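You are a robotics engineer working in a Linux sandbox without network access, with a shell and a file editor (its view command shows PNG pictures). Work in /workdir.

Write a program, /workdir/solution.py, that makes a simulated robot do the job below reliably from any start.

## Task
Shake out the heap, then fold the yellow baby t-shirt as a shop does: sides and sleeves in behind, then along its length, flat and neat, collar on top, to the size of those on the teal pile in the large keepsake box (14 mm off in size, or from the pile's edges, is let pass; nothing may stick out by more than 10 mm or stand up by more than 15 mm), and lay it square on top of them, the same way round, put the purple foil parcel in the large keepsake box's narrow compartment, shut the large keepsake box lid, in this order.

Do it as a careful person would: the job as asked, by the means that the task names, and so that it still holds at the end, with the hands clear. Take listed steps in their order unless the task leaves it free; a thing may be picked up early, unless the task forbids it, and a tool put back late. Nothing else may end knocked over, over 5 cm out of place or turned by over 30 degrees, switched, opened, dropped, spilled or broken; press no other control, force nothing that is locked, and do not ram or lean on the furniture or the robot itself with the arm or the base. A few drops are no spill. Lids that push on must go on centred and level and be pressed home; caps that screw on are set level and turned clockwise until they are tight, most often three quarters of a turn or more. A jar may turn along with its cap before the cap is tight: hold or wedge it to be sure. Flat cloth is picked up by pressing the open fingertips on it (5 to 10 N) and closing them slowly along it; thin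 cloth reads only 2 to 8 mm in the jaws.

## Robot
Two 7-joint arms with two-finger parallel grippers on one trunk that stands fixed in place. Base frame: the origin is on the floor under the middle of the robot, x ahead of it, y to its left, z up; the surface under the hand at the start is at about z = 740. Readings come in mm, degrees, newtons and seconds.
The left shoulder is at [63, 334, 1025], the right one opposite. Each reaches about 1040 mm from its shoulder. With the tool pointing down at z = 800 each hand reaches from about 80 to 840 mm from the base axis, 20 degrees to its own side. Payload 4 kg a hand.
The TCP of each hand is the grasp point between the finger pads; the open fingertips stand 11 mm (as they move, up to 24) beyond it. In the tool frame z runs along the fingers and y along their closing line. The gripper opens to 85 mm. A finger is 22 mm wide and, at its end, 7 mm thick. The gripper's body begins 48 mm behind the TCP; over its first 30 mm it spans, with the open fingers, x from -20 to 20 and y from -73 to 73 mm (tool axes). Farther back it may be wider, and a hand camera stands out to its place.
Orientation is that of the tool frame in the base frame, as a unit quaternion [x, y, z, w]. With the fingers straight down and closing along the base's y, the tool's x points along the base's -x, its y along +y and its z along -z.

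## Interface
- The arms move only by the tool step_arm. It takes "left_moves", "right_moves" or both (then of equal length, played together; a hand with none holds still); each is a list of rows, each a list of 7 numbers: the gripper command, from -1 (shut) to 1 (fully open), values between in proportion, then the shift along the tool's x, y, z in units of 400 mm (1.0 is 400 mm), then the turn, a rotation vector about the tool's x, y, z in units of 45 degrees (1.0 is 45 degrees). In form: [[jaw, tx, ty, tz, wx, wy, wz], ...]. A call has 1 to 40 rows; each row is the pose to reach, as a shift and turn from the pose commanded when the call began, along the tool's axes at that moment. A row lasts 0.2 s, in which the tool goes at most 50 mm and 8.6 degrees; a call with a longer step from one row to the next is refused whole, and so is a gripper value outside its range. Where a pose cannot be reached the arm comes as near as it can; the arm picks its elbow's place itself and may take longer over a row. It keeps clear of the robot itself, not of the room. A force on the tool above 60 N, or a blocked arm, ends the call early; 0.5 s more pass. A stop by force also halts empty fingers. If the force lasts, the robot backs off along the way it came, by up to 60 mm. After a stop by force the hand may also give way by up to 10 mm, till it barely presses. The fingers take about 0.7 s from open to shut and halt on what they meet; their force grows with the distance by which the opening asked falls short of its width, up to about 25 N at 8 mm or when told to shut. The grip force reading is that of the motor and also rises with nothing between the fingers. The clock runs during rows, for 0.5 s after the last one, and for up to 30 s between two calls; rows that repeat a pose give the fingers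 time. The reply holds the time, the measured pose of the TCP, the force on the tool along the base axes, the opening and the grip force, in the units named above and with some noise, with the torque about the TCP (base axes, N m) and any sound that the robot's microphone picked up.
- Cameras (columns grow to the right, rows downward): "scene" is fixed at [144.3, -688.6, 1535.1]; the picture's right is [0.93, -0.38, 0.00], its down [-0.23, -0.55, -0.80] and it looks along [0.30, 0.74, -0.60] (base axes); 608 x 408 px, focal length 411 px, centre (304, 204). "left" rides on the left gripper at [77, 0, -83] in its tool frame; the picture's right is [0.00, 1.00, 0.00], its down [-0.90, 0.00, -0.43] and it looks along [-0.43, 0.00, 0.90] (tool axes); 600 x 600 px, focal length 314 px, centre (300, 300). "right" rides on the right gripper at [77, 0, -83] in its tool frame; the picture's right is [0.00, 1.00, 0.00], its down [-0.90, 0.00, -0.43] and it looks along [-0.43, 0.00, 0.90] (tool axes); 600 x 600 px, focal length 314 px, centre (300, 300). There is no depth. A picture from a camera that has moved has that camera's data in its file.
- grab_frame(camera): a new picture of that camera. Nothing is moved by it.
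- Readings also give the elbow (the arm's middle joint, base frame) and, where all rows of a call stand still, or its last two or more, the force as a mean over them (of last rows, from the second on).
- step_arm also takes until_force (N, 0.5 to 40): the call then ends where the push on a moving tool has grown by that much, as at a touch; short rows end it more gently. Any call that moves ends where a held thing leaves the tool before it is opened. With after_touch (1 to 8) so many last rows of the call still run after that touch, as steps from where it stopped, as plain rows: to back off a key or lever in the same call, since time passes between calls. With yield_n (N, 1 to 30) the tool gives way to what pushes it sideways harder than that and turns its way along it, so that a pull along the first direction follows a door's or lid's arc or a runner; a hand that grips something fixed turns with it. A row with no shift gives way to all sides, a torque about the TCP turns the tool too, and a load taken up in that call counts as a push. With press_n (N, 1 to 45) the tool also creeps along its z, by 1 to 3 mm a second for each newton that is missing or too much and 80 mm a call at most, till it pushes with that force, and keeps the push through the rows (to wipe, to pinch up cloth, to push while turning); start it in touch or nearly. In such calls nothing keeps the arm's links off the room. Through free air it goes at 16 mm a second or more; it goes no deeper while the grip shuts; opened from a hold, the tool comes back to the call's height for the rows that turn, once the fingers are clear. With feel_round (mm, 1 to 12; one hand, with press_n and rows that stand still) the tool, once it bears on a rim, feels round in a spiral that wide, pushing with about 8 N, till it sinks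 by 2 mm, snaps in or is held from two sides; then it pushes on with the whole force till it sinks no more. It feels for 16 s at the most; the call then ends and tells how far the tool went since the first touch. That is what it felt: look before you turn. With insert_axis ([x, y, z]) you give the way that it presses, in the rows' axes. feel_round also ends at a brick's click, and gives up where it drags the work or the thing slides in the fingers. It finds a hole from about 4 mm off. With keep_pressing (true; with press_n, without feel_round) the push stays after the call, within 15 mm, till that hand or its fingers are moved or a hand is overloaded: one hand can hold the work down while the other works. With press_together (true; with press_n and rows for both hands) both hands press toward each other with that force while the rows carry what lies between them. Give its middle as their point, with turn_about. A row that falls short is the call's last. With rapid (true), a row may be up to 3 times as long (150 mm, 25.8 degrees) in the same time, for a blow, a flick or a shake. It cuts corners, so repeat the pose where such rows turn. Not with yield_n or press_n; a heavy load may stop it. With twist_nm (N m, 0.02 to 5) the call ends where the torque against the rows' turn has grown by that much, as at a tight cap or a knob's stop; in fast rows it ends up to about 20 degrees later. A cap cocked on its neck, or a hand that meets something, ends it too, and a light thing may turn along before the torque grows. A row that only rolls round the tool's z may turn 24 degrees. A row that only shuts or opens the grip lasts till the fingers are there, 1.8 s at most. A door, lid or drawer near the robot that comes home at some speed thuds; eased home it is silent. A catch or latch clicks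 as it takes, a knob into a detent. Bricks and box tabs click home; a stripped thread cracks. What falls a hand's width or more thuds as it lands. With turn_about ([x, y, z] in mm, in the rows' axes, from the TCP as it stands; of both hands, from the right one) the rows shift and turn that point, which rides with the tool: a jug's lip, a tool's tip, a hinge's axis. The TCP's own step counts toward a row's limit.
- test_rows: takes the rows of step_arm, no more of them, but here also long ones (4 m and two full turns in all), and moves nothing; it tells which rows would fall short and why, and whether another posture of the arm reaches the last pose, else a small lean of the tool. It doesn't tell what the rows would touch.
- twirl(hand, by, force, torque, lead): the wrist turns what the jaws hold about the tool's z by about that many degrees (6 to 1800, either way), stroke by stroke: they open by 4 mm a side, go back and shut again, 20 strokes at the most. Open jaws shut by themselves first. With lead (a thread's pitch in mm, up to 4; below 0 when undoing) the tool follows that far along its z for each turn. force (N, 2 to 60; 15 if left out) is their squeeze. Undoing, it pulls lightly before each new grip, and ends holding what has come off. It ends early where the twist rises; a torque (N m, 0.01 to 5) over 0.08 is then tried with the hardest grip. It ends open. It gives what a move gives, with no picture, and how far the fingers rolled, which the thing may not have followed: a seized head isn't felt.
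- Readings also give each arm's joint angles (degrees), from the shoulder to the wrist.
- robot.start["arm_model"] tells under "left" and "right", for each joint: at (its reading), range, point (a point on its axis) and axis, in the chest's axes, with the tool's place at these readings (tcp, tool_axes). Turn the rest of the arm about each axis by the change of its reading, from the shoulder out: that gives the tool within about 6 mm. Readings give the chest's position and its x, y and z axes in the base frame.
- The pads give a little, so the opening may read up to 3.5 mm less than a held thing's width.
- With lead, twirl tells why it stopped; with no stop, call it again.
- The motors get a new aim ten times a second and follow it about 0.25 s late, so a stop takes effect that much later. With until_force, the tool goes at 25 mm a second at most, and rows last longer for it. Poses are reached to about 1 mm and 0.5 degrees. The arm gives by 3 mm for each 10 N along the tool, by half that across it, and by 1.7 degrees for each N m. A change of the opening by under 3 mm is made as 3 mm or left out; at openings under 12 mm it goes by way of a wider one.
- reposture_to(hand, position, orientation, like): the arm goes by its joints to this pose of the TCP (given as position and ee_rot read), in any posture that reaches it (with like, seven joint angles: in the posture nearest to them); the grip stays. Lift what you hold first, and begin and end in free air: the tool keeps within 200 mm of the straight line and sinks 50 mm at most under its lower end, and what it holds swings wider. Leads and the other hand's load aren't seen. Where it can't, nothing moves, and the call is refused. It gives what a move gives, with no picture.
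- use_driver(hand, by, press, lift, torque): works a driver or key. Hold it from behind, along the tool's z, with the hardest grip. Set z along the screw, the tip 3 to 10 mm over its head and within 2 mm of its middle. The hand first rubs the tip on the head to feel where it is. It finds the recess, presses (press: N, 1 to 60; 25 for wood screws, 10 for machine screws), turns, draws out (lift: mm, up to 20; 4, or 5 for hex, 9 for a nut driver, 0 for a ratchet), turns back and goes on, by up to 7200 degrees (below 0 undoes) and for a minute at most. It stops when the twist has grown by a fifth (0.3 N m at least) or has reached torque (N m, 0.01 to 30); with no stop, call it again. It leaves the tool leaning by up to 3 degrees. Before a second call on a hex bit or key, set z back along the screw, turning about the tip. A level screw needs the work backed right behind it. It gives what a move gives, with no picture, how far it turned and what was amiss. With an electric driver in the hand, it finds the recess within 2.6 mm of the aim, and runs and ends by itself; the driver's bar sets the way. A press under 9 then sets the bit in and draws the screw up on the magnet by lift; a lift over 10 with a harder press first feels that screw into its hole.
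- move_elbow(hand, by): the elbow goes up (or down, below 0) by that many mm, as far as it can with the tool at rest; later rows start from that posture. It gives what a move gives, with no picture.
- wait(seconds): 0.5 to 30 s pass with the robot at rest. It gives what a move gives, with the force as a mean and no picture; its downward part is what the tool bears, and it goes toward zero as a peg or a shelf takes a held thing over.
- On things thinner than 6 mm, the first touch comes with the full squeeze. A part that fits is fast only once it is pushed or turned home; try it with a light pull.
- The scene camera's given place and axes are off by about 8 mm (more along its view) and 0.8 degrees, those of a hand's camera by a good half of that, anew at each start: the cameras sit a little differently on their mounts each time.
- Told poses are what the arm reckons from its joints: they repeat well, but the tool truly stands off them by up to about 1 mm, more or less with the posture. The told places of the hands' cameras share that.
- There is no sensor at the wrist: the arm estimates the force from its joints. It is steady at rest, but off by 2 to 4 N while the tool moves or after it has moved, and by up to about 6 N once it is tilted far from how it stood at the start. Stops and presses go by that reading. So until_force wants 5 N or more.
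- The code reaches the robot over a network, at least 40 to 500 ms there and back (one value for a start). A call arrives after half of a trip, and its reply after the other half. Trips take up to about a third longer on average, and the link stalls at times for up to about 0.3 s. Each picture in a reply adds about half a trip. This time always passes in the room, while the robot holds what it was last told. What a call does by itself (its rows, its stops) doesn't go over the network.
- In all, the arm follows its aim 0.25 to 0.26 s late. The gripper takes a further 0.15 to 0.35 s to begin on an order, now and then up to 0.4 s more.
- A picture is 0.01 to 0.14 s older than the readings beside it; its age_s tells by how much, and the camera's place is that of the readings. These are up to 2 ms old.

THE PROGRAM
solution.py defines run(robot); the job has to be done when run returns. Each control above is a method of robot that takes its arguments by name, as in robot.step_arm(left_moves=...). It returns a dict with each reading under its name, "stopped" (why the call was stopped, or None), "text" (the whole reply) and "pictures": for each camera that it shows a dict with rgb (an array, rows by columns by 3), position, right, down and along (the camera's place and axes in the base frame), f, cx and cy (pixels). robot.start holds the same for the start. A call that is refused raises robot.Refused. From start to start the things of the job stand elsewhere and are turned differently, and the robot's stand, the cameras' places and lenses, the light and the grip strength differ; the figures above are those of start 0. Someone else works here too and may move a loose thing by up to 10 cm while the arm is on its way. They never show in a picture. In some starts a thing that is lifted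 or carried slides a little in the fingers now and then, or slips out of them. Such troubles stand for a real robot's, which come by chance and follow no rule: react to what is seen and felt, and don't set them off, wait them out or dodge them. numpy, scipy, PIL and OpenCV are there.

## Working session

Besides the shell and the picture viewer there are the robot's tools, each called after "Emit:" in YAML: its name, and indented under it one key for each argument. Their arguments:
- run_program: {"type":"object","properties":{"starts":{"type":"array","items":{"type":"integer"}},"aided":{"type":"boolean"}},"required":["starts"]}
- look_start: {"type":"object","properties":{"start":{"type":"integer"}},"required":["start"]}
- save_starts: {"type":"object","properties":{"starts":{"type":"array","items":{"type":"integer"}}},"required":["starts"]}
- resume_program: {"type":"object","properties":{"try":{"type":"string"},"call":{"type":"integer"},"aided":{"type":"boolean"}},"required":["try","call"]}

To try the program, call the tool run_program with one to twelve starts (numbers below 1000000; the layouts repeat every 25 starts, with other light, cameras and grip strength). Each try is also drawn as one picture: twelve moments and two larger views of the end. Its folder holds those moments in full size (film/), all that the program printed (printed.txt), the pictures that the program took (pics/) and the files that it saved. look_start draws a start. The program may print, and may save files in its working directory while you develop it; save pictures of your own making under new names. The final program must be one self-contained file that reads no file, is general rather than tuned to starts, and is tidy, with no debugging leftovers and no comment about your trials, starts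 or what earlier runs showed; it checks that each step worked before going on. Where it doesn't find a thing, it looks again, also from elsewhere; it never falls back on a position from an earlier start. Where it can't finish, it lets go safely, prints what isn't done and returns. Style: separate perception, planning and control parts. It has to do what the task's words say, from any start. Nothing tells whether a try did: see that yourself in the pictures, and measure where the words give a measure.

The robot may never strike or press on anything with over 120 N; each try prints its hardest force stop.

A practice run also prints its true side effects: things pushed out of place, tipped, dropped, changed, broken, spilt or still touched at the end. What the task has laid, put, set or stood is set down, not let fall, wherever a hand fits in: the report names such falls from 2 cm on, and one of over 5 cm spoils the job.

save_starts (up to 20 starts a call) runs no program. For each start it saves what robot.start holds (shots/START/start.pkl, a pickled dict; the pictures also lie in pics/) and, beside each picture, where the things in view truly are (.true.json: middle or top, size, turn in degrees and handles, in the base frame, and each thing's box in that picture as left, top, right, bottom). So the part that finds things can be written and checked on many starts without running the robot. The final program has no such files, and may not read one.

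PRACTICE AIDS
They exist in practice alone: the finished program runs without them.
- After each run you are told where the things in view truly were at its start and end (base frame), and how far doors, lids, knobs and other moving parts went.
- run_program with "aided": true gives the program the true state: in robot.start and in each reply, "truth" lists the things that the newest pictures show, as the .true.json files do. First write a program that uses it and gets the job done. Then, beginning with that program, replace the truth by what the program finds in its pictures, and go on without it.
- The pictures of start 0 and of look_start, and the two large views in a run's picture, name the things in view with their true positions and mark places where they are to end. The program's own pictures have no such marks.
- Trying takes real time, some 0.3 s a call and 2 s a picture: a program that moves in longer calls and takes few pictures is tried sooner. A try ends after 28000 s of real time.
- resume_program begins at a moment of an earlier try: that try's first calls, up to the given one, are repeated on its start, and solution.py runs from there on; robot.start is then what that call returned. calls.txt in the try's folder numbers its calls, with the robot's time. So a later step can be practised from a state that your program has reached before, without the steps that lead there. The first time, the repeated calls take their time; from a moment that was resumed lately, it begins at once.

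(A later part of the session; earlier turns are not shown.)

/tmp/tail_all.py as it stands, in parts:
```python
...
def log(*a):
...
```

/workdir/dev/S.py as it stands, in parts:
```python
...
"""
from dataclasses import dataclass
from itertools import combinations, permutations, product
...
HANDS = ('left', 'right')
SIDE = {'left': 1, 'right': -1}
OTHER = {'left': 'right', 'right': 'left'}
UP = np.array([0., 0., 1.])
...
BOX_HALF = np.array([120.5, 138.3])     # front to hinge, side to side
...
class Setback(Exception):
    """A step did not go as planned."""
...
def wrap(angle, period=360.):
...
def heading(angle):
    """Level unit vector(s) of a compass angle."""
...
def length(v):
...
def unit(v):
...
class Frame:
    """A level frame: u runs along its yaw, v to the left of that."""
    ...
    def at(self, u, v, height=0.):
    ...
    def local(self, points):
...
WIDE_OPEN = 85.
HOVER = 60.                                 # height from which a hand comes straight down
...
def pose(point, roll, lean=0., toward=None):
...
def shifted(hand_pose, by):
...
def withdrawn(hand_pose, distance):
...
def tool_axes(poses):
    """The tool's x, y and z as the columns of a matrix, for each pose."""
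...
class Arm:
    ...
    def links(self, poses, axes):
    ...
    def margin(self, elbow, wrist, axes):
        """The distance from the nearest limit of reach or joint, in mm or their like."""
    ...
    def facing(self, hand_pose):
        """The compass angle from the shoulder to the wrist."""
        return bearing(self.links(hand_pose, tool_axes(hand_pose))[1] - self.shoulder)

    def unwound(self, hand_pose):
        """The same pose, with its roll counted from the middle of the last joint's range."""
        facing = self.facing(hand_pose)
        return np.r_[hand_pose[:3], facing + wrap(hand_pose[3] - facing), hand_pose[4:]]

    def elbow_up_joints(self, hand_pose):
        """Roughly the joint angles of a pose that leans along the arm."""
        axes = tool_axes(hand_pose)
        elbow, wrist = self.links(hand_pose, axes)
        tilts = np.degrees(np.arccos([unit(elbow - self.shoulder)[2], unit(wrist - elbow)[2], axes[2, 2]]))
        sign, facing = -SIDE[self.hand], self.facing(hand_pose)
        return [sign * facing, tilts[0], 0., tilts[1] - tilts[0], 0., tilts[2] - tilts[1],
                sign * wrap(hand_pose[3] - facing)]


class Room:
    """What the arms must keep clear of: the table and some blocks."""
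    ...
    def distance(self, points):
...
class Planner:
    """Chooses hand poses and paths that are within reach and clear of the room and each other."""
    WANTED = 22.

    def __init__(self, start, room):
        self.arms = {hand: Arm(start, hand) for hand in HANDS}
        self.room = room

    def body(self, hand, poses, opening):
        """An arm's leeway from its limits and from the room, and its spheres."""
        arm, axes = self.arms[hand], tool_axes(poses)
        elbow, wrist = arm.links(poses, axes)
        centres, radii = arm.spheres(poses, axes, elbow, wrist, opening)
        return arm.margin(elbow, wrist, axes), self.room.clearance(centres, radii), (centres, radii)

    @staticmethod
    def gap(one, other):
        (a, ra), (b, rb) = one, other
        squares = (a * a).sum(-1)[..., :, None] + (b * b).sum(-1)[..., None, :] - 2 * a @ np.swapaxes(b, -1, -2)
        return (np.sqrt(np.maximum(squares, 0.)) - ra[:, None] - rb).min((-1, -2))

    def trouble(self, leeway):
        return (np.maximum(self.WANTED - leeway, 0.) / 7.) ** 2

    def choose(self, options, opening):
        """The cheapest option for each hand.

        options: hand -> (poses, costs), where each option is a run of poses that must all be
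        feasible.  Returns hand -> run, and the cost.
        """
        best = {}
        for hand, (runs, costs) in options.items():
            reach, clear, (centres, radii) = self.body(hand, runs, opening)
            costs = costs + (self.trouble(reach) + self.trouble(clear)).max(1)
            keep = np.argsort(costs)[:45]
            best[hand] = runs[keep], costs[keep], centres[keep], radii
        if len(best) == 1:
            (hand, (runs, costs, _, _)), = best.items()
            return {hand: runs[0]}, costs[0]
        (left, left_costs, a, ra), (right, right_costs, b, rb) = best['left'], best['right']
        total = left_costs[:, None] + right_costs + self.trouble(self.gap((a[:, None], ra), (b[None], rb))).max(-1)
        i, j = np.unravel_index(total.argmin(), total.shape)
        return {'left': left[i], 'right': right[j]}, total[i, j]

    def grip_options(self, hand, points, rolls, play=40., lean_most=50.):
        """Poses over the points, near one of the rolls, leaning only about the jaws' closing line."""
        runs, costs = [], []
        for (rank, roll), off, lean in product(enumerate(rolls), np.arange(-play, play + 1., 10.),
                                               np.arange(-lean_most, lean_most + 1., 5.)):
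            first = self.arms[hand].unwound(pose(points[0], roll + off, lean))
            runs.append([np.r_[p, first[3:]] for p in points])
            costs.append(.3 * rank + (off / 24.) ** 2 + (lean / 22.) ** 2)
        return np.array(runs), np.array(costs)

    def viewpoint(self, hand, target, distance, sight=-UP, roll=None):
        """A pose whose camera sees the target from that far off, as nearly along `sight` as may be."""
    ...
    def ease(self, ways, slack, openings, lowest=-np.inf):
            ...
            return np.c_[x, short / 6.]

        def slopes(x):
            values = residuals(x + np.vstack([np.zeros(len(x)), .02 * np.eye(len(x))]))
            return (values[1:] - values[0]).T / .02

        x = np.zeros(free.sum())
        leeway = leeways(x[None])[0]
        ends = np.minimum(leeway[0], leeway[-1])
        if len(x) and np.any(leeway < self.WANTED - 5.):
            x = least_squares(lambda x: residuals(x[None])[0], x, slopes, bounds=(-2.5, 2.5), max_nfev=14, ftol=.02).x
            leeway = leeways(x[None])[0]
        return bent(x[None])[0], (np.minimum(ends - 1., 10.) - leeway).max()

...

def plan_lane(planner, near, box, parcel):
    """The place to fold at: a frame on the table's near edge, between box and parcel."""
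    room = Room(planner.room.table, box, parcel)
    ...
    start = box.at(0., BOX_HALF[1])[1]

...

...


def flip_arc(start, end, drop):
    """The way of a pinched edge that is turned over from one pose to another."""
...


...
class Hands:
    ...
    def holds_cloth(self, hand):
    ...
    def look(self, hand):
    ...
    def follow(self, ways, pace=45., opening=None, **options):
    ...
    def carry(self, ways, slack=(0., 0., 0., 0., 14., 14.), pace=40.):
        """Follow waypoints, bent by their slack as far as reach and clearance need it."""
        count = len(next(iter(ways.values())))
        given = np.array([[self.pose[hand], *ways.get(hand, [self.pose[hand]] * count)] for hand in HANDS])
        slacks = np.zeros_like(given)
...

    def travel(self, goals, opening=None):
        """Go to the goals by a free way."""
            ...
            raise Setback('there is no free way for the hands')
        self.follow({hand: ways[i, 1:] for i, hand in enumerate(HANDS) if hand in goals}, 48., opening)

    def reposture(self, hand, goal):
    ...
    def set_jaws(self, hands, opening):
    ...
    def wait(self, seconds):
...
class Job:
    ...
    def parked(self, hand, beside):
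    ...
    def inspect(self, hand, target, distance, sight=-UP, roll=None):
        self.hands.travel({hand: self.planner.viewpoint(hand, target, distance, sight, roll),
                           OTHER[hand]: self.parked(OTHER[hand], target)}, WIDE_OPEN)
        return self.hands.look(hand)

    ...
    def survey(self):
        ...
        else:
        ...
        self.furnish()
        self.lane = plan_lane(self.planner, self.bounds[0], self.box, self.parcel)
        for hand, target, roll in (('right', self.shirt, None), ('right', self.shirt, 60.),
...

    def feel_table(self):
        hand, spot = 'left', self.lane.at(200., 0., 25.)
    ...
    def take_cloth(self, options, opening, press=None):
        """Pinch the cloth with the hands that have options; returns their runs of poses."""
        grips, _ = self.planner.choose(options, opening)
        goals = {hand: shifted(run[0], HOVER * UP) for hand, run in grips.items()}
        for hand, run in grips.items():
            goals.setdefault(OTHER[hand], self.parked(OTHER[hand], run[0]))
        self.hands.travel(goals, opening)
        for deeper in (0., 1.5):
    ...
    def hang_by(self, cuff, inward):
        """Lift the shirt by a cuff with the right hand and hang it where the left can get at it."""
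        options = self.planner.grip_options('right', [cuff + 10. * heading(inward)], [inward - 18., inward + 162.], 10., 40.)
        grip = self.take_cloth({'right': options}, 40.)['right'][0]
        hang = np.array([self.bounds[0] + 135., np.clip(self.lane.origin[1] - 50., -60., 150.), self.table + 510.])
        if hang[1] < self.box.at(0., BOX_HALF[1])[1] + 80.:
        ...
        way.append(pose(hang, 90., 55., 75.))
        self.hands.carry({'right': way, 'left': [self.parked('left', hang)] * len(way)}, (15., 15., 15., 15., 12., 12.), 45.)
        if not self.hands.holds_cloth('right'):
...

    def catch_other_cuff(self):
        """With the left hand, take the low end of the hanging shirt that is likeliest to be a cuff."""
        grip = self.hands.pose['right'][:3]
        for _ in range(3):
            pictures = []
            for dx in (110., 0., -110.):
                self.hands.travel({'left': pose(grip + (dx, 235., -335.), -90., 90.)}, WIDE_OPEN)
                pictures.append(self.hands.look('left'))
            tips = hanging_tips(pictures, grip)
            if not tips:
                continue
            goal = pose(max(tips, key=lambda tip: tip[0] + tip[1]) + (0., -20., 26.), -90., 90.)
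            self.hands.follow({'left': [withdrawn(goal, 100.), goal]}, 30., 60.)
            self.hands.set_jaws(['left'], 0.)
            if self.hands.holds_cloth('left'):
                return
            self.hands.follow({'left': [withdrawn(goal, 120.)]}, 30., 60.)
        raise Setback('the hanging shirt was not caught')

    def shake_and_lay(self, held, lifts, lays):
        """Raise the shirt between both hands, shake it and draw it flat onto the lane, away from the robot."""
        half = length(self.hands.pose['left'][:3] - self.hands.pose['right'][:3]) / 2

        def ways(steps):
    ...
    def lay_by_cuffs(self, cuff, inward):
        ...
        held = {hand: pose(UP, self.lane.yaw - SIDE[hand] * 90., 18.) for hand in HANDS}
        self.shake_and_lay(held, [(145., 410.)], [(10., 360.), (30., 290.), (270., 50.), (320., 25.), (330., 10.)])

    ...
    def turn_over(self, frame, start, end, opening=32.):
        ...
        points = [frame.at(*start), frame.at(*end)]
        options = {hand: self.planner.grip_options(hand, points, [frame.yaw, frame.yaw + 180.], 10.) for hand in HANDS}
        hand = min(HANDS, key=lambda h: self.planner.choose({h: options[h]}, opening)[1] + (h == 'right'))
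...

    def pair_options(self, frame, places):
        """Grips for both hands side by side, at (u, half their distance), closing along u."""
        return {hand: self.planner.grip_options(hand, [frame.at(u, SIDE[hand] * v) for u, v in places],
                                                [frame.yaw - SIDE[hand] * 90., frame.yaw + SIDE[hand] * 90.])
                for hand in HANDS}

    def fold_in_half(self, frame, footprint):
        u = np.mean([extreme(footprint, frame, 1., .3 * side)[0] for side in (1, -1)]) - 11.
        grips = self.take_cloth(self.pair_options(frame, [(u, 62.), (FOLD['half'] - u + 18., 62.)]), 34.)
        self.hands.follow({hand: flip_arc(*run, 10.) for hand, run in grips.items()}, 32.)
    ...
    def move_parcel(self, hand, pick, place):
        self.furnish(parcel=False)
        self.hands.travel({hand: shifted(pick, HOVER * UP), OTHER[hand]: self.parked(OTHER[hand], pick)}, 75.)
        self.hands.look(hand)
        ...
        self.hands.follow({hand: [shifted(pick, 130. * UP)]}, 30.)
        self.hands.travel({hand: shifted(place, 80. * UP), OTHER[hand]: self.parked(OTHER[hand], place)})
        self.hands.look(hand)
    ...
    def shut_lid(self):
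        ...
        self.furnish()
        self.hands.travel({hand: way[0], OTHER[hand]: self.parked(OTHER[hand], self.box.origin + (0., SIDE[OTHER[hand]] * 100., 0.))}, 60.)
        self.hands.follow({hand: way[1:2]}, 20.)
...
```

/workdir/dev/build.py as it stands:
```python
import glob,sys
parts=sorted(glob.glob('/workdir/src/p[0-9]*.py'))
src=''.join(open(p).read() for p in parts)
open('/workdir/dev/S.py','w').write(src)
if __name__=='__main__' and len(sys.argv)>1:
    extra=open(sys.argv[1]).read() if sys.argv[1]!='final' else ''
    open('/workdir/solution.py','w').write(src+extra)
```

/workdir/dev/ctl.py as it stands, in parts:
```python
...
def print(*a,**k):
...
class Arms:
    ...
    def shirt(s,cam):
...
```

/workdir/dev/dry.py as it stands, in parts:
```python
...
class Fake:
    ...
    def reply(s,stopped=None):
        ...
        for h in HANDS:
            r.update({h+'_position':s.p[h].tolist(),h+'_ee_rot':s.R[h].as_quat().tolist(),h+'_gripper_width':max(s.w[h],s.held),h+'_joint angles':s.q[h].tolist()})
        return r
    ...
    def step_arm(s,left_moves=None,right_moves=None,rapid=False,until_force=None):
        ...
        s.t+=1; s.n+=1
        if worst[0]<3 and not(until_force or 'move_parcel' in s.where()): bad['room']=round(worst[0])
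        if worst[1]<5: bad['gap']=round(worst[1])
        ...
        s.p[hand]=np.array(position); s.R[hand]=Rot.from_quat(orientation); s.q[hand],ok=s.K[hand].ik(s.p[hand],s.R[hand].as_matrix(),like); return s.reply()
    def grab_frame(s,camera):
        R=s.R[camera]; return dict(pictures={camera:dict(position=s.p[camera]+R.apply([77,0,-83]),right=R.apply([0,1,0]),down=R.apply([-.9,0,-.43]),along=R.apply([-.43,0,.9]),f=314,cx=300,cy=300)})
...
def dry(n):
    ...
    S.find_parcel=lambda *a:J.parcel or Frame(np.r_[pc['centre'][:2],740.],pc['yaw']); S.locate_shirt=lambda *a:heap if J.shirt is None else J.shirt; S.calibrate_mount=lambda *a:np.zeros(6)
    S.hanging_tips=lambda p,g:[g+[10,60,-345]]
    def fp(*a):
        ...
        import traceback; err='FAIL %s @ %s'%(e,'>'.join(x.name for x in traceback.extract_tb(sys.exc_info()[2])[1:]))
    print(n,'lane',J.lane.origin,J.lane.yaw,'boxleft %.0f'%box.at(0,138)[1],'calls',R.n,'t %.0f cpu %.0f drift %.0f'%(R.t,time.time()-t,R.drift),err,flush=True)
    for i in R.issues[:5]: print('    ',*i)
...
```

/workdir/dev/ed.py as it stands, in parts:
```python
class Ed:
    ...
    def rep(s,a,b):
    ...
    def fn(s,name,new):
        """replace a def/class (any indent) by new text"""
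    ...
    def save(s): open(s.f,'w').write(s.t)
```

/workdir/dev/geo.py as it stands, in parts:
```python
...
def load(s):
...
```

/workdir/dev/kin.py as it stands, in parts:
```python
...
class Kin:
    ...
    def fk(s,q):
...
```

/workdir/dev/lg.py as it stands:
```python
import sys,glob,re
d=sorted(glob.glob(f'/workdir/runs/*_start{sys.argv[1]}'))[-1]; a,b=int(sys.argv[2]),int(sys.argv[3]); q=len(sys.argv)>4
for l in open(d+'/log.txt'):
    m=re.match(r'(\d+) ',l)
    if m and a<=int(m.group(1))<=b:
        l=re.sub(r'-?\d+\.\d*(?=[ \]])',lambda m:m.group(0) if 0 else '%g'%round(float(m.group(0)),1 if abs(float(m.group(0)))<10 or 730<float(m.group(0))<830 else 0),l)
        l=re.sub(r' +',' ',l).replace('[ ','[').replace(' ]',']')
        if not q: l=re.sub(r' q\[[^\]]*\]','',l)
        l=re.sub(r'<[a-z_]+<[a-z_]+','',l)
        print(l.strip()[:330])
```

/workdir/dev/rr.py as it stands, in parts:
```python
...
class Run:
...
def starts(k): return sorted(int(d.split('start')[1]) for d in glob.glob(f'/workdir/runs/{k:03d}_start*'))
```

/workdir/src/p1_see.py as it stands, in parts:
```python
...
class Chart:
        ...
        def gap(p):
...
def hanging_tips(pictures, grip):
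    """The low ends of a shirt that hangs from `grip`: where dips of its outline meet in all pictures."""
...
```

```bash
cd /workdir/dev; cat > e2.py <<'E'
from ed import Ed
p=Ed(2)
p.rep("""        return (np.maximum(self.WANTED - leeway, 0.) / 7.) ** 2
""","""        return (np.maximum(self.WANTED - leeway, 0.) / 7.) ** 2 + (np.maximum(6. - leeway, 0.) / 1.5) ** 2
""")
p.rep("    WANTED = 22.\n","    WANTED = 22.\n    HOPELESS = 75.\n")
p.rep("np.argsort(costs)[:45]","np.argsort(costs)[:60]")
p.fn('grip_options','''
    def grip_options(self, hand, points, rolls, play=90., lean_most=50., stiffness=24.):
        """Poses over the points, near one of the rolls, leaning only about the jaws' closing line."""
        offs = [s * off for off in (10., 20., 30., 45., 60., 75., 90.) if off <= play for s in (1, -1)]
        rank, off, lean = np.array(list(product(range(len(rolls)), [0.] + offs, np.arange(-lean_most, lean_most + 1., 5.)))).T
        roll = np.array(rolls)[rank.astype(int)] + off
        runs = np.zeros((len(roll), len(points), 6))
        runs[..., :3], runs[..., 4:] = points, (lean[:, None] * heading(roll))[:, None, :2]
        runs[..., 3] = roll[:, None]
        runs[..., 3] = self.arms[hand].unwound(runs[:, 0])[:, 3:4]
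        return runs, .3 * rank + (off / stiffness) ** 2 + (lean / 22.) ** 2

    def parking(self, hand, beside, busy):
        """Where an idle hand is out of the view of a point and clear of the other hand's poses."""
        ys = np.arange(np.clip(SIDE[hand] * beside[1] + 360., 230., 650.), 760., 50.)
        poses = np.array([pose((340., SIDE[hand] * y, self.room.table + 430.), SIDE[hand] * 20.) for y in ys])
        gaps = self.gap(self.body(hand, poses[:, None], WIDE_OPEN)[2], self.body(OTHER[hand], np.array(busy), WIDE_OPEN)[2])
        return self.arms[hand].unwound(poses[np.minimum(gaps.min(1), 90.).argmax()])
''')
p.rep("""        facing = self.facing(hand_pose)
        return np.r_[hand_pose[:3], facing + wrap(hand_pose[3] - facing), hand_pose[4:]]
""","""        facing, unwound = self.facing(hand_pose), np.array(hand_pose)
        unwound[..., 3] = facing + wrap(unwound[..., 3] - facing)
        return unwound
""")
p.rep("tool_axes(hand_pose))[1] - self.shoulder)","tool_axes(hand_pose))[1] - self.shoulder)")
p.rep("""        ends = np.minimum(leeway[0], leeway[-1])
""","""        ends = leeway[0] if free[:, -1].any() else np.minimum(leeway[0], np.maximum(leeway[-1], 0.))
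""")
p.fn('plan_lane','''
def plan_lane(table, near, box, parcel, start):
    """The place to fold at: a frame on the table's near edge, between box and parcel."""
    planner = Planner(start, Room(table, box, parcel))
    u = np.arange(50., 411., 20.)[:, None]
    v = np.interp(u, (50., 130., 300., 330., 410.), (110., 205., 195., 140., 135.)) * np.linspace(-1., 1., 11)

    def room_cost(lane):
        spare = planner.room.distance(lane.at(u, v, 20.)).min()
        return (max(60. - spare, 0.) / 12.) ** 2 + (lane.yaw / 8.) ** 2

    def reach_cost(lane):
        return sum(weight * planner.choose(planner.pair_options(lane, [place]), 40.)[1]
                   for place, weight in (((392., 62.), .5), ((395., 112.), .3), ((295., 185.), .2)))

    lanes = [Frame(np.array([near, box.at(0., BOX_HALF[1])[1] + y, table]), yaw)
             for y, yaw in product(np.arange(170., 351., 20.), (-8., 0., 8., 16.))]
    return min(sorted(lanes, key=room_cost)[:12], key=lambda lane: room_cost(lane) + reach_cost(lane))
''')
p.rep('''    def parking(''','''    def pair_options(self, frame, places):
        """Grips for both hands side by side, at (u, half their distance), closing along u."""
        return {hand: self.grip_options(hand, [frame.at(u, SIDE[hand] * v) for u, v in places],
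                                        [frame.yaw - SIDE[hand] * 90., frame.yaw + SIDE[hand] * 90.])
                for hand in HANDS}

    def parking(''')
p.save()

p=Ed(3)
p.rep("""        count = len(next(iter(ways.values())))
""","""        self.raise_elbows()
        count = len(next(iter(ways.values())))
""")
p.rep("""        self.follow({hand: ways[i, 1:] for i, hand in enumerate(HANDS) if hand in goals}, 48., opening)
""",'''        self.raise_elbows()
        self.follow({hand: ways[i, 1:] for i, hand in enumerate(HANDS) if hand in goals}, 48., opening)
        self.raise_elbows()

    def raise_elbows(self):
        """Bring an elbow that has wandered back up, where the planner takes it to be."""
        for hand, here in self.pose.items():
            off = self.planner.arms[hand].links(here, tool_axes(here))[0] - self.reading[hand + '_elbow']
            if length(off) > 70. and length(here[4:]) < 70.:
                with suppress(self.robot.Refused):
                    self.reading = self.robot.move_elbow(hand=hand, by=float(off[2] + 6.))
''')
p.save()
Ed(0).rep("from dataclasses","from contextlib import suppress\nfrom dataclasses").save()

p=Ed(4)
p.fn('parked','''
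    def send(self, hand, goal, opening=None, beside=None, later=()):
        """One hand goes to a pose, and the other out of its way, also for its later poses."""
        parking = self.planner.parking(OTHER[hand], goal if beside is None else beside, [goal, *later])
        self.hands.travel({hand: goal, OTHER[hand]: parking}, opening)
''')
p.rep("""        self.hands.travel({hand: self.planner.viewpoint(hand, target, distance, sight, roll),
                           OTHER[hand]: self.parked(OTHER[hand], target)}, WIDE_OPEN)
""","""        self.send(hand, self.planner.viewpoint(hand, target, distance, sight, roll), WIDE_OPEN, target)
""")
p.t=p.t.replace("self.lane = plan_lane(self.planner, self.bounds[0], self.box, self.parcel)","self.choose_lane()")
p.rep("    def feel_table(self):",'''    def choose_lane(self):
        self.lane = plan_lane(self.table, self.bounds[0], self.box, self.parcel, self.hands.robot.start)

    def feel_table(self):''')
p.rep("""        grips, _ = self.planner.choose(options, opening)
        goals = {hand: shifted(run[0], HOVER * UP) for hand, run in grips.items()}
        for hand, run in grips.items():
            goals.setdefault(OTHER[hand], self.parked(OTHER[hand], run[0]))
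""","""        grips, cost = self.planner.choose(options, opening)
        if cost > Planner.HOPELESS:
            raise Setback('the cloth lies out of reach')
        goals = {hand: shifted(run[0], HOVER * UP) for hand, run in grips.items()}
        for hand, run in grips.items():
            goals.setdefault(OTHER[hand], self.planner.parking(OTHER[hand], run[0], run))
""")
p.rep("hang = np.array([self.bounds[0] + 135.,","hang = np.array([max(self.bounds[0] + 135., 420.),")
p.rep("[self.parked('left', hang)] * len(way)","[self.planner.parking('left', hang, way)] * len(way)")
p.rep("[inward - 18., inward + 162.], 10., 40.)","[inward - 18., inward + 162.], 90., 40., 12.)")
p.fn('catch_other_cuff','''
    def catch_other_cuff(self):
        """With the left hand, take the low end of the hanging shirt that is likeliest to be a cuff."""
        grip = self.hands.pose['right'][:3]
        for depth in (20., 40., 55.):
            pictures = []
            for dx in (110., 0., -110.):
                self.hands.travel({'left': pose(grip + (dx, 235., -335.), -90., 90.)}, WIDE_OPEN)
                pictures.append(self.hands.look('left'))
            tips = hanging_tips(pictures, grip)
            if not tips:
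                continue
            goal = pose(max(tips, key=lambda tip: tip[0] + tip[1]) + (0., -depth, 26.), -90., 90.)
            self.hands.opening['left'] = 60.
            self.hands.carry({'left': [withdrawn(goal, 100.), goal]}, (0., 0., 0., 4., 4., 4.), 30.)
            with suppress(Setback):
                self.hands.set_jaws(['left'], 0.)
            if self.hands.holds_cloth('left'):
                return
            self.hands.follow({'left': [withdrawn(goal, 120.)]}, 30., 60.)
        raise Setback('the hanging shirt was not caught')
''')
p.rep("(30., 290.), (270., 50.), (320., 25.), (330., 10.)]","(30., 290.), (245., 65.), (288., 25.), (297., 10.)]")
p.fn('pair_options','')
p.t=p.t.replace("self.pair_options(","self.planner.pair_options(")
p.rep("[frame.yaw, frame.yaw + 180.], 10.) for","[frame.yaw, frame.yaw + 180.], 45., stiffness=14.) for")
p.rep("self.hands.travel({hand: shifted(pick, HOVER * UP), OTHER[hand]: self.parked(OTHER[hand], pick)}, 75.)","self.send(hand, shifted(pick, HOVER * UP), 75.)")
p.rep("self.hands.travel({hand: shifted(place, 80. * UP), OTHER[hand]: self.parked(OTHER[hand], place)})","self.send(hand, shifted(place, 80. * UP))")
p.rep("self.hands.travel({hand: way[0], OTHER[hand]: self.parked(OTHER[hand], self.box.origin + (0., SIDE[OTHER[hand]] * 100., 0.))}, 60.)","self.send(hand, way[0], 60., self.box.origin, way[1:])")
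p.save()
E
python3 e2.py
python3 - <<'E'
import re
t=open('dry.py').read()
t=t.replace("h+'_joint angles':s.q[h].tolist()})","h+'_joint angles':s.q[h].tolist(),h+'_elbow':s.K[h].fk(s.q[h])[2][3].tolist(),h+'_grip_force':10.})")
t=t.replace("    def grab_frame(","    def move_elbow(s,hand,by): return s.reply()\n    def wait(s,seconds): return s.reply()\n    def grab_frame(")
t=t.replace("[g+[10,60,-345]]","[g+[45,50,-345]]").replace("if worst[0]<3 and","if worst[0]<6 and")
t=t.replace("'boxleft %.0f'%box.at(0,138)[1]","'boxleft %.0f'%box.at(0,138)[1],'yaw %.0f'%wrap(box.yaw),'parcel',J.lane.local(np.array(pc['centre']))[:2]")
open('dry.py','w').write(t)
E
(python3 dry.py all 0 1 2 3 4 5 6 7 8 9 10 11 12 > /tmp/d1.txt 2>&1 &) ; python3 dry.py all 13 14 15 16 17 18 19 20 21 22 23 24 > /tmp/d2.txt 2>&1; sleep 20; cat /tmp/d1.txt /tmp/d2.txt | cut -c1-230
```

```text
0 lane [352. 412. 740.] -8.0 boxleft 121 yaw -4 parcel [153. 321.] calls 82 t 241 cpu 11 drift 134 
     64 lay_on_pile<stack_shirt {'room': 4}
1 lane [346. 183. 740.] 0.0 boxleft -87 yaw -17 parcel [168. 279.] calls 82 t 241 cpu 10 drift 92 
     64 lay_on_pile<stack_shirt {'room': 4}
2 lane [349. 207. 740.] 0.0 boxleft -43 yaw 5 parcel [211. 283.] calls 92 t 257 cpu 11 drift 122 
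     64 lay_on_pile<stack_shirt {'room': 4}
3 lane [298. 235. 740.] 8.0 boxleft 5 yaw -27 parcel [222. 255.] calls 82 t 243 cpu 9 drift 73 
     64 lay_on_pile<stack_shirt {'room': 1}
4 lane [349. 106. 740.] 0.0 boxleft -124 yaw 8 parcel [206. 269.] calls 92 t 256 cpu 10 drift 92 
     64 lay_on_pile<stack_shirt {'room': 4}
5 lane [295. 157. 740.] 16.0 boxleft -53 yaw 27 parcel [253. 269.] calls 83 t 246 cpu 11 drift 382 
     65 lay_on_pile<stack_shirt {'room': 2}
     81 shut_lid {'trunk': ('right', np.float64(-66.0))}
     82 shut_lid {'trunk': ('right', np.float64(-69.0))}
     83 send<inspect<box_view {'trunk': ('right', np.float64(-74.0))}
6 lane [343. 127. 740.] 0.0 boxleft -143 yaw 1 parcel [198. 331.] calls 92 t 257 cpu 12 drift 74 
     64 lay_on_pile<stack_shirt {'room': 4}
7 lane [397. 206. 740.] 0.0 boxleft -44 yaw 12 parcel [182. 267.] calls 92 t 259 cpu 12 drift 37 
     64 lay_on_pile<stack_shirt {'room': 5}
8 lane [256. -83. 740.] 8.0 boxleft -293 yaw 14 parcel [247. 275.] calls 20 t 63 cpu 4 drift 370 FAIL there is no free way for the hands @ stack_shirt>spread_shirt>recover>spread_shirt>lay_by_cuffs>catch_other_cuff>carry
9 lane [391. 238. 740.] -8.0 boxleft -33 yaw -7 parcel [159. 303.] calls 82 t 242 cpu 11 drift 123 
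     64 lay_on_pile<stack_shirt {'room': 4}
10 lane [298. 313. 740.] 0.0 boxleft 63 yaw -9 parcel [185. 266.] calls 82 t 242 cpu 13 drift 78 
     64 lay_on_pile<stack_shirt {'room': 5}
11 lane [340. -42. 740.] 0.0 boxleft -272 yaw 1 parcel [183. 283.] calls 82 t 244 cpu 11 drift 231 
     64 lay_on_pile<stack_shirt {'room': 3}
12 lane [403. 287. 740.] -8.0 boxleft -23 yaw 9 parcel [190. 278.] calls 92 t 261 cpu 10 drift 42 
     64 lay_on_pile<stack_shirt {'room': 4}
13 lane [352. 183. 740.] 0.0 boxleft -87 yaw -2 parcel [203. 316.] calls 92 t 258 cpu 11 drift 76 
     64 lay_on_pile<stack_shirt {'room': 4}
14 lane [205.  -4. 740.] 8.0 boxleft -214 yaw 16 parcel [255. 249.] calls 20 t 62 cpu 4 drift 223 FAIL there is no free way for the hands @ stack_shirt>spread_shirt>recover>spread_shirt>lay_by_cuffs>catch_other_cuff>carry
15 lane [394. 227. 740.] -8.0 boxleft -43 yaw -2 parcel [195. 275.] calls 82 t 239 cpu 10 drift 195 
     64 lay_on_pile<stack_shirt {'room': 4}
16 lane [199. 533. 740.] 0.0 boxleft 283 yaw 2 parcel [176. 281.] calls 82 t 247 cpu 11 drift 85 
     57 fold_in_half<fold_shirt<stack_shirt {'trunk': ('right', np.float64(-11.0))}
     58 fold_in_half<fold_shirt<stack_shirt {'trunk': ('right', np.float64(-26.0))}
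     64 lay_on_pile<stack_shirt {'room': 4}
17 lane [286. 152. 740.] 0.0 boxleft -118 yaw -21 parcel [198. 284.] calls 82 t 240 cpu 8 drift 69 
     64 lay_on_pile<stack_shirt {'room': 4}
18 lane [247. 269. 740.] 0.0 boxleft -21 yaw -12 parcel [183. 291.] calls 82 t 239 cpu 9 drift 20 
     64 lay_on_pile<stack_shirt {'room': 4}
19 lane [295. 325. 740.] 0.0 boxleft 55 yaw 16 parcel [198. 271.] calls 82 t 242 cpu 11 drift 30 
     64 lay_on_pile<stack_shirt {'room': 5}
20 lane [304. 246. 740.] 0.0 boxleft -44 yaw 11 parcel [156. 298.] calls 82 t 248 cpu 12 drift 136 
     64 lay_on_pile<stack_shirt {'room': -1}
21 lane [349. 194. 740.] 0.0 boxleft -57 yaw -4 parcel [173. 301.] calls 82 t 241 cpu 9 drift 95 
     64 lay_on_pile<stack_shirt {'room': 4}
22 lane [346.  80. 740.] 0.0 boxleft -191 yaw 10 parcel [180. 313.] calls 82 t 239 cpu 10 drift 142 
     64 lay_on_pile<stack_shirt {'room': 4}
23 lane [352. 102. 740.] 16.0 boxleft -68 yaw 21 parcel [312. 240.] calls 92 t 273 cpu 13 drift 341 
     48 turn_over<fold_side<fold_shirt {'reach': ('left', 1, array([721., 237., 774.]), array([  31.,   85.,   93.,   52.,   92.,  -96., -174.]))}
     55 take_cloth<fold_in_half<fold_shirt {'reach': ('left', 0, array([ 527.,  173., 1144.]), array([  59.,   52.,  117.,   68.,  117., -116., -174.]))}
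     64 lay_on_pile<stack_shirt {'room': -1}
24 lane [247. 263. 740.] 0.0 boxleft 33 yaw 5 parcel [198. 257.] calls 82 t 238 cpu 12 drift 38 
     64 lay_on_pile<stack_shirt {'room': 4}
```

```bash
cd /workdir/dev; cat > t25.py <<'E'
from dry import *
st,T=load(8); P=Planner(st,Room(740.)); a=P.arms['left']
for hang in ([420,-60],[420,0],[420,60],[420,150],[480,-60],[530,150],[325,150]):
  g=np.r_[hang,1250.]
  out=[]
  for x in [pose(g+(110,235,-335),-90,90),pose(g+(0,235,-335),-90,90),pose(g+(-110,235,-335),-90,90),pose(g+(45,130,-320),-90,90),pose(g+(45,30,-320),-90,90)]:
    ax=tool_axes(x); e,w=a.links(x,ax); f=unit(w-e); bend=np.degrees(np.arccos(f@ax[:,2])); h=np.cross(f,ax[:,2]); tw=np.degrees(np.arctan2(h@ax[:,0],-h@ax[:,1]))
    out.append('m%.0f b%.0f t%.0f s%.0f'%(a.margin(e,w,ax),bend,tw,length(w-a.shoulder)))
  print(hang,' | '.join(out))
E
python3 t25.py; python3 lg.py 2008 14 30 q | cut -c1-200
```

```text
[420, -60] m26 b98 t-159 s510 | m-7 b92 t-175 s412 | m5 b83 t169 s321 | m1 b91 t-172 s418 | m-1 b89 t-172 s414
[420, 0] m31 b101 t-156 s534 | m1 b96 t-171 s441 | m-9 b86 t176 s357 | m5 b93 t-170 s432 | m-1 b91 t-172 s414
[420, 60] m33 b106 t-153 s562 | m9 b100 t-167 s475 | m-12 b92 t-178 s399 | m10 b96 t-167 s454 | m2 b92 t-171 s422
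[420, 150] m8 b114 t-147 s614 | m21 b109 t-161 s536 | m1 b103 t-172 s470 | m21 b102 t-162 s498 | m9 b96 t-167 s450
[480, -60] m45 b99 t-150 s565 | m11 b96 t-167 s465 | m-11 b89 t178 s369 | m20 b93 t-162 s476 | m19 b89 t-162 s472
[530, 150] m-6 b119 t-124 s702 | m8 b114 t-147 s614 | m21 b109 t-161 s536 | m30 b107 t-146 s591 | m42 b100 t-151 s550
[325, 150] m21 b110 t-160 s546 | m3 b104 t-170 s478 | m-10 b97 t-177 s427 | m-2 b97 t-173 s425 | m-15 b90 t179 s368
14 [40|69] inspect<survey step 15 l[339 230 1170 20 -0 0.2] F[1 1.2 0] w85 el2 q[11 -1 -8 81 0 101 -39] r[460 -805 934 60 0.2 8.1] F[1.7 -0.1 0.5] w85 el18 q[-55 55 -8 36 1 95 110]
15 [40|70] inspect<survey PIC right
16 [45|75] inspect<survey step 14 l[401 221 933 -0.6 8 0.1] F[0.2 1.2 0.2] w85 el10 q[12 8 -10 117 6 48 -24] r[340 -230 1170 -20 0.1 -0.1] F[0.7 -1 0.4] w85 el3 q[-7 -1 -25 80 0 101 -39]
17 [45|77] inspect<survey PIC left
18 [48|80] inspect<survey step 6 l[436 -41 934 -0.1 8 0.2] F[1.2 0.9 -1.5] w85 el32 q[40 31 -13 84 14 62 -57] r[340 -401 1171 -20 0.2 -0.2] F[1.3 -0.5 0.5] w85 el2 q[-21 -3 -6 82 0 101 -5]
19 [48|81] inspect<survey PIC left
20 [49|83] feel_table<survey step 3 l[447 -41 795 -0.1 -0.3 -0.1] F[0.4 0 -1.9] w0 el43 q[36 45 -13 85 12 52 -52]
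21 [50|84] feel_table<survey step 1 l[448 -41 760.9 -0.1 0.1 -0.1] F[1.1 -1.1 -2.1] w0 el43 q[37 48 -12 86 12 47 -53]
22 [52|87] feel_table<survey step 14 l[447 -41 740.2 -0.1 0 -0] F[0 1.5 1.5] w0 el42 q[37 50 -12 87 13 45 -53] STOP stopped in row 9 (left hand): the force on the tool changed by as much as was asked;
23 [54|89] feel_table<survey step 2 l[446 -42 794 -0.1 0 -0] F[-0.4 1 -0.1] w0 el41 q[37 45 -12 85 11 51 -52]
24 [59|96] inspect step 10 l[339 229 1170 20 0 -0.1] F[0.1 -0.9 -2.4] w85 el2 q[14 -2 -5 81 0 100 -40] r[457 -434 1108 12 8.1 -0.3] F[0.5 -0.7 1.7] w85 el5 q[-21 7 -6 84 -1 81 28]
25 [59|98] inspect PIC right
26 [69|123] inspect step 8 l[339 229 1169 20 0 -0.1] F[-1.7 0.9 -1.8] w85 el2 q[14 -2 -5 81 0 100 -40] r[424 -696 970 -45 8 -8.3] F[1.3 -1.6 0.7] w85 el20 q[-37 22 12 90 -6 57 5]
27 [69|124] inspect PIC right
28 [70|126] inspect step 3 l[339 229 1170 20 0 -0.1] F[0.8 0.6 0.1] w85 el2 q[14 -2 -5 81 0 100 -40] r[391 -762 967 -45 16 7.9] F[0.4 -1 1.2] w85 el14 q[-59 34 8 74 -23 75 27]
29 [70|128] inspect PIC right
30 [75|142] take_cloth step 12 l[338 229 1170 20 0 -0.1] F[-0.3 1 -2] w40 el2 q[14 -2 -5 81 0 100 -40] r[428 -812 801.4 38 -0.1 -0] F[2.1 -1.2 0.7] w40 el15 q[-55 52 -4 67 4 62 88]
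```

```bash
cd /workdir/dev; for n in 2008 2011 2016 2012; do grep catch_other ../runs/011_start$n/log.txt | grep -v "PIC\|File" | sed -E 's/ +/ /g; s/F\[[^]]*\]//; s/<[a-z_<]*//' | cut -c1-200 | head -5; done; python3 -c "
from geo import load
st,T=load(0); print(st['arm_model']['left']['range'])"
```

```text
33 [92|314] catch_other_cuff step 24 l[491.6 175.1 914.8 -89.8 0.4 -90. ]  w85.3 el36 q[-27 64 -7 100 -65 91 162] 
35 [93|329] catch_other_cuff step 3 l[380.8 174.3 914.5 -89.8 0.4 -90. ]  w85.3 el61 q[-38 62 -11 119 -58 81 175] 
37 [94|342] catch_other_cuff step 3 l[270.9 174. 914.9 -89.8 0.4 -90. ]  w85.3 el152 q[-61 69 -26 135 -42 58 176] 
39 [99|386] catch_other_cuff step 11 l[419.8 -55.9 930.1 -90. 0. -90. ]  w60.5 el409 q[-37 97 -74 119 -48 11 152] 
40 [101|412] catch_other_cuff step 1 l[419.9 -55.8 930. -90. 0. -90. ]  w2.4 el409 q[-37 97 -74 119 -48 11 152] 
33 [94|334] catch_other_cuff step 24 l[587.8 175.1 913.8 -90.1 -0. -90.3]  w84.8 el37 q[-23 69 -8 80 -69 95 148] 
35 [96|346] catch_other_cuff step 3 l[477.9 175.8 914.4 -89.5 0.6 -90.1]  w84.8 el33 q[-28 63 -6 103 -65 91 165] 
37 [97|357] catch_other_cuff step 3 l[367.4 174.9 915.3 -89.7 0.5 -90.3]  w84.8 el76 q[-41 63 -14 121 -56 78 176] 
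39 [100|388] catch_other_cuff step 10 l[503.1 -34.6 910.7 -90. -0.1 -90.2]  w60.1 el168 q[-19 71 -35 104 -77 60 165] 
40 [102|405] catch_other_cuff step 1 l[503. -34.2 910.7 -89.9 0.1 -90.1]  w2.3 el168 q[-19 71 -35 104 -77 60 165] 
33 [102|369] catch_other_cuff step 24 l[434.6 385.2 915.4 -90. 0. -90. ]  w85.1 el92 q[-58 70 -22 83 -37 100 147] 
35 [104|385] catch_other_cuff step 3 l[324.3 385.4 915.4 -89.8 0.4 -90. ]  w85.1 el101 q[-70 66 -21 99 -28 95 155] 
37 [106|399] catch_other_cuff step 3 l[213.8 385. 915.3 -89.8 0.4 -90. ]  w85.1 el121 q[-86 66 -24 109 -14 92 157] 
39 [110|444] catch_other_cuff step 15 l[440. 101.9 838.4 -89.8 0.5 -88.4]  w60.4 el248 q[-47 85 -44 109 -44 49 157] 
40 [113|461] catch_other_cuff step 1 l[435.4 98.4 839.2 -90.2 -0.4 -88.5]  w0.0 el248 q[-46 85 -44 109 -44 48 157] 
33 [102|392] catch_other_cuff step 24 l[639.8 384.6 915. -90. 0. -90. ]  w84.8 el37 q[-38 86 -17 32 -58 115 120] 
35 [104|413] catch_other_cuff step 3 l[529.4 385.3 913.8 -90. 0. -90. ]  w84.8 el77 q[-49 75 -21 65 -44 105 138] 
37 [106|433] catch_other_cuff step 3 l[419.3 385.4 913.7 -89.8 0.4 -90. ]  w84.8 el87 q[-59 69 -20 86 -37 100 150] 
39 [112|472] catch_other_cuff step 15 l[598.1 40.1 890.1 -89.8 0.4 -90. ]  w60.1 el140 q[-23 76 -33 82 -62 68 146] 
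40 [114|483] catch_other_cuff step 1 l[598.1 40.1 890.2 -90. 0. -90. ]  w0.0 el140 q[-23 76 -33 82 -62 69 146] 
[[-175.0, 175.0], [-126.0, 126.0], [-175.0, 175.0], [2.0, 145.0], [-175.0, 175.0], [-117.0, 117.0], [-175.0, 175.0]]
```

```bash
cd /workdir/dev; cat > e3.py <<'E'
from ed import Ed
p=Ed(2)
p.fn('margin','''
    @staticmethod
    def wrist_angles(forearm, axes):
        """How far the wrist is bent, and the tool rolled."""
        hinge = np.cross(forearm, axes[..., 2])
        return np.degrees([np.arccos(np.clip(np.sum(forearm * axes[..., 2], -1), -1., 1.)),
                           np.arctan2(np.sum(hinge * axes[..., 0], -1), -np.sum(hinge * axes[..., 1], -1))])

    def margin(self, elbow, wrist, axes):
        """The distance from the nearest limit of reach or joint, in mm or their like."""
        span = length(wrist - self.shoulder)
        bend, twist = self.wrist_angles(unit(wrist - elbow), axes)
        return np.min([self.upper + self.fore - 8. - span, span - 260., length(wrist[..., :2]) - 230., 3. * (117. - bend),
                       2. * (172. - abs(twist)) + 4. * np.maximum(25. - bend, 0.) ** 2], 0)
''')
p.fn('elbow_up_joints','''
    def elbow_up_joints(self, hand_pose):
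        axes, facing = tool_axes(hand_pose), self.facing(hand_pose)
        elbow, wrist = self.links(hand_pose, axes)
        upper, forearm, normal = unit(elbow - self.shoulder), unit(wrist - elbow), heading(facing + 90.)
        tilts = np.degrees(np.arctan2([upper @ heading(facing), forearm @ heading(facing)], [upper[2], forearm[2]]))
        swivel = np.degrees(np.arctan2(axes[:, 2] @ normal, axes[:, 2] @ np.cross(normal, forearm)))
        (bend, twist), side = self.wrist_angles(forearm, axes), SIDE[self.hand]
        return [-side * facing, tilts[0], 0., tilts[1] - tilts[0], side * swivel, bend, -side * twist]
''')
p.save()
p=Ed(4)
p.fn('catch_other_cuff','''
    def catch_other_cuff(self):
        """With the left hand, take the low end of the hanging shirt that is likeliest to be a cuff."""
        grip = self.hands.pose['right'][:3]
        views = plan_side_views(self.planner, grip)
        for depth in (20., 40., 55.):
            pictures = []
            for view in views:
                self.hands.travel({'left': view}, WIDE_OPEN)
                pictures.append(self.hands.look('left'))
            tips = hanging_tips(pictures, grip)
            if not tips:
                continue
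            goal = withdrawn(np.r_[max(tips, key=lambda tip: tip[0] + tip[1]) + 26. * UP, view[3:]], -depth)
            self.hands.opening['left'] = 60.
            self.hands.carry({'left': [withdrawn(goal, 100.), goal]}, (0., 0., 0., 4., 4., 4.), 30.)
            with suppress(Setback):
                self.hands.set_jaws(['left'], 0.)
            if self.hands.holds_cloth('left'):
                return
            self.hands.follow({'left': [withdrawn(self.hands.pose['left'], 120.)]}, 30., 60.)
        raise Setback('the hanging shirt was not caught')
''')
p.save()
p=Ed(2)
p.rep("def flip_arc(",'''def plan_side_views(planner, grip):
    """Three level poses of the left hand, side by side, that face the low end of a hanging shirt."""
    rows = [np.array([pose(Frame(grip, yaw).at(-235., v, -335.), yaw, 90.) for v in (105., 5., -95.)])
            for yaw in (-90., -100., -80., -110.)]
    return max(rows, key=lambda row: min(np.min(planner.body('left', row, WIDE_OPEN)[:2]), 12.))


def flip_arc(''').save()
E
python3 e3.py; cat > t26.py <<'E'
from rr import *
import re
from geo import load
for n in starts(11):
    st,T=load(n%25); P=Planner(st,Room(740.)); errs=[]; fl=[]
    for l in open(Run(n).dir+'/log.txt'):
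        for m in re.finditer(r' ([lr])\[([^\]]*)\] F\[[^\]]*\] w([\d.]+) el(\d+) q\[([^\]]*)\]',l):
            h='left' if m[1]=='l' else 'right'; x=np.array(m[2].split(),float); q=np.array(m[5].split(),float)
            e=np.array(P.arms[h].elbow_up_joints(x))-q
            if int(m[4])<30 and abs(q[1])>25: errs.append(abs(wrap(e)))
            if q[5]<10: fl.append((l.split()[0]+m[1],int(q[4]),int(q[5]),int(q[6])))
    print(n,np.median(errs,0),np.max(errs,0),fl[:6])
E
python3 t26.py | cut -c1-250; python3 dry.py all 8 14 5 23 16| cut -c1-200
```

```text
2000 [0.9 0.7 1.  1.  0.8 0.6 1. ] [4.1 1.4 7.  2.2 4.9 0.9 3.9] []
2003 [3.4 0.7 4.5 1.  3.5 0.5 1.6] [ 3.4  1.5 11.   1.5 10.4  2.8  2.9] []
2005 [1.6 0.8 5.  1.3 4.9 0.5 2.9] [ 5.9  2.3 12.   4.9 13.4  2.5  6.8] []
2007 [2.  0.6 5.  1.1 4.9 0.5 2.7] [ 6.7  2.5 15.   4.9 15.6  2.6 13.2] []
2008 [2.4 0.3 8.  0.6 6.1 0.6 4.2] [ 6.4  1.6 14.   2.6 16.4  2.4 15.2] []
2011 [2.6 0.4 5.5 0.7 4.9 0.9 2.6] [ 5.7  1.4 13.   2.5 10.4  2.4  9.1] [('74l', -11, 6, -45)]
2012 [1.6 0.6 6.  1.2 6.  0.7 2.9] [  8.6   2.1  16.    6.2 175.6   5.1 175.1] [('98r', 0, -3, -1), ('99r', -1, 3, -2)]
8 lane [256. -83. 740.] 8.0 boxleft -293 yaw 14 parcel [247. 275.] calls 62 t 184 cpu 10 drift 17 FAIL there is no free way for the hands @ stack_shirt>lay_on_pile>carry
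14 lane [205.  -4. 740.] 8.0 boxleft -214 yaw 16 parcel [255. 249.] calls 83 t 248 cpu 13 drift 262 
     63 lay_on_pile<stack_shirt {'trunk': ('left', np.float64(-14.0))}
     65 lay_on_pile<stack_shirt {'room': 2}
5 lane [295. 157. 740.] 16.0 boxleft -53 yaw 27 parcel [253. 269.] calls 83 t 246 cpu 10 drift 382 
     65 lay_on_pile<stack_shirt {'room': 2}
     81 shut_lid {'trunk': ('right', np.float64(-66.0))}
     82 shut_lid {'trunk': ('right', np.float64(-69.0))}
     83 send<inspect<box_view {'trunk': ('right', np.float64(-74.0))}
23 lane [352. 102. 740.] 16.0 boxleft -68 yaw 21 parcel [312. 240.] calls 92 t 272 cpu 9 drift 341 
     48 turn_over<fold_side<fold_shirt {'reach': ('left', 1, array([721., 237., 774.]), array([  31.,   85.,   93.,   52.,   92.,  -96., -174.]))}
     55 take_cloth<fold_in_half<fold_shirt {'reach': ('left', 0, array([ 527.,  173., 1144.]), array([  59.,   52.,  117.,   68.,  117., -116., -174.]))}
     64 lay_on_pile<stack_shirt {'room': -1}
16 lane [199. 533. 740.] 0.0 boxleft 283 yaw 2 parcel [176. 281.] calls 82 t 247 cpu 9 drift 85 
     57 fold_in_half<fold_shirt<stack_shirt {'trunk': ('right', np.float64(-11.0))}
     58 fold_in_half<fold_shirt<stack_shirt {'trunk': ('right', np.float64(-26.0))}
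     64 lay_on_pile<stack_shirt {'room': 4}
numpy/_core/fromnumeric.py:3860: RuntimeWarning: Mean of empty slice.
  return _methods._mean(a, axis=axis, dtype=dtype,
numpy/_core/_methods.py:144: RuntimeWarning: invalid value encountered in scalar divide
  ret = ret.dtype.type(ret / rcount)
Traceback (most recent call last):
  File "/workdir/dev/t26.py", line 12, in <module>
    print(n,np.median(errs,0),np.max(errs,0),fl[:6])
                              ~~~~~~^^^^^^^^
ValueError: zero-size array to reduction operation maximum which has no identity
```

```bash
cd /workdir/dev; python3 t22.py 2003 2008 2011 2012 2019 2>&1 | tail -6; cat t23.py | head -20; grep -l "sweep\|relief" *.py
```

```text
Traceback (most recent call last):
  File "/workdir/dev/t22.py", line 6, in <module>
    row=[topview(R.pic(r),L.at(225,0),235,2.5)[0] for r in rs]; row=[row[0]*0]*(7-len(row))+row
                                                                     ~~~^^^
IndexError: list index out of range
from rr import *
ims=[];labs=[]
for n in map(int,sys.argv[1:]):
    R=Run(n); L=R.st(R.rec[-1],'lane')
    rs=[r for r in R.sel('shirt_outline') if r['cam']=='left'][-6:]
    for k in (0,1,2,4):
        r=rs[k]; im,px=topview(R.pic(r),L.at(230,0),200,1.05); t=r['truth'][SH]
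        for c in t['own_corners']: cv2.circle(im,px(c),3,(0,0,255),1)
        ims.append(im); labs.append('%d top %d'%(n,t['top_z']-740))
montage(ims,4,'/workdir/view/a.png',1,labs)
```

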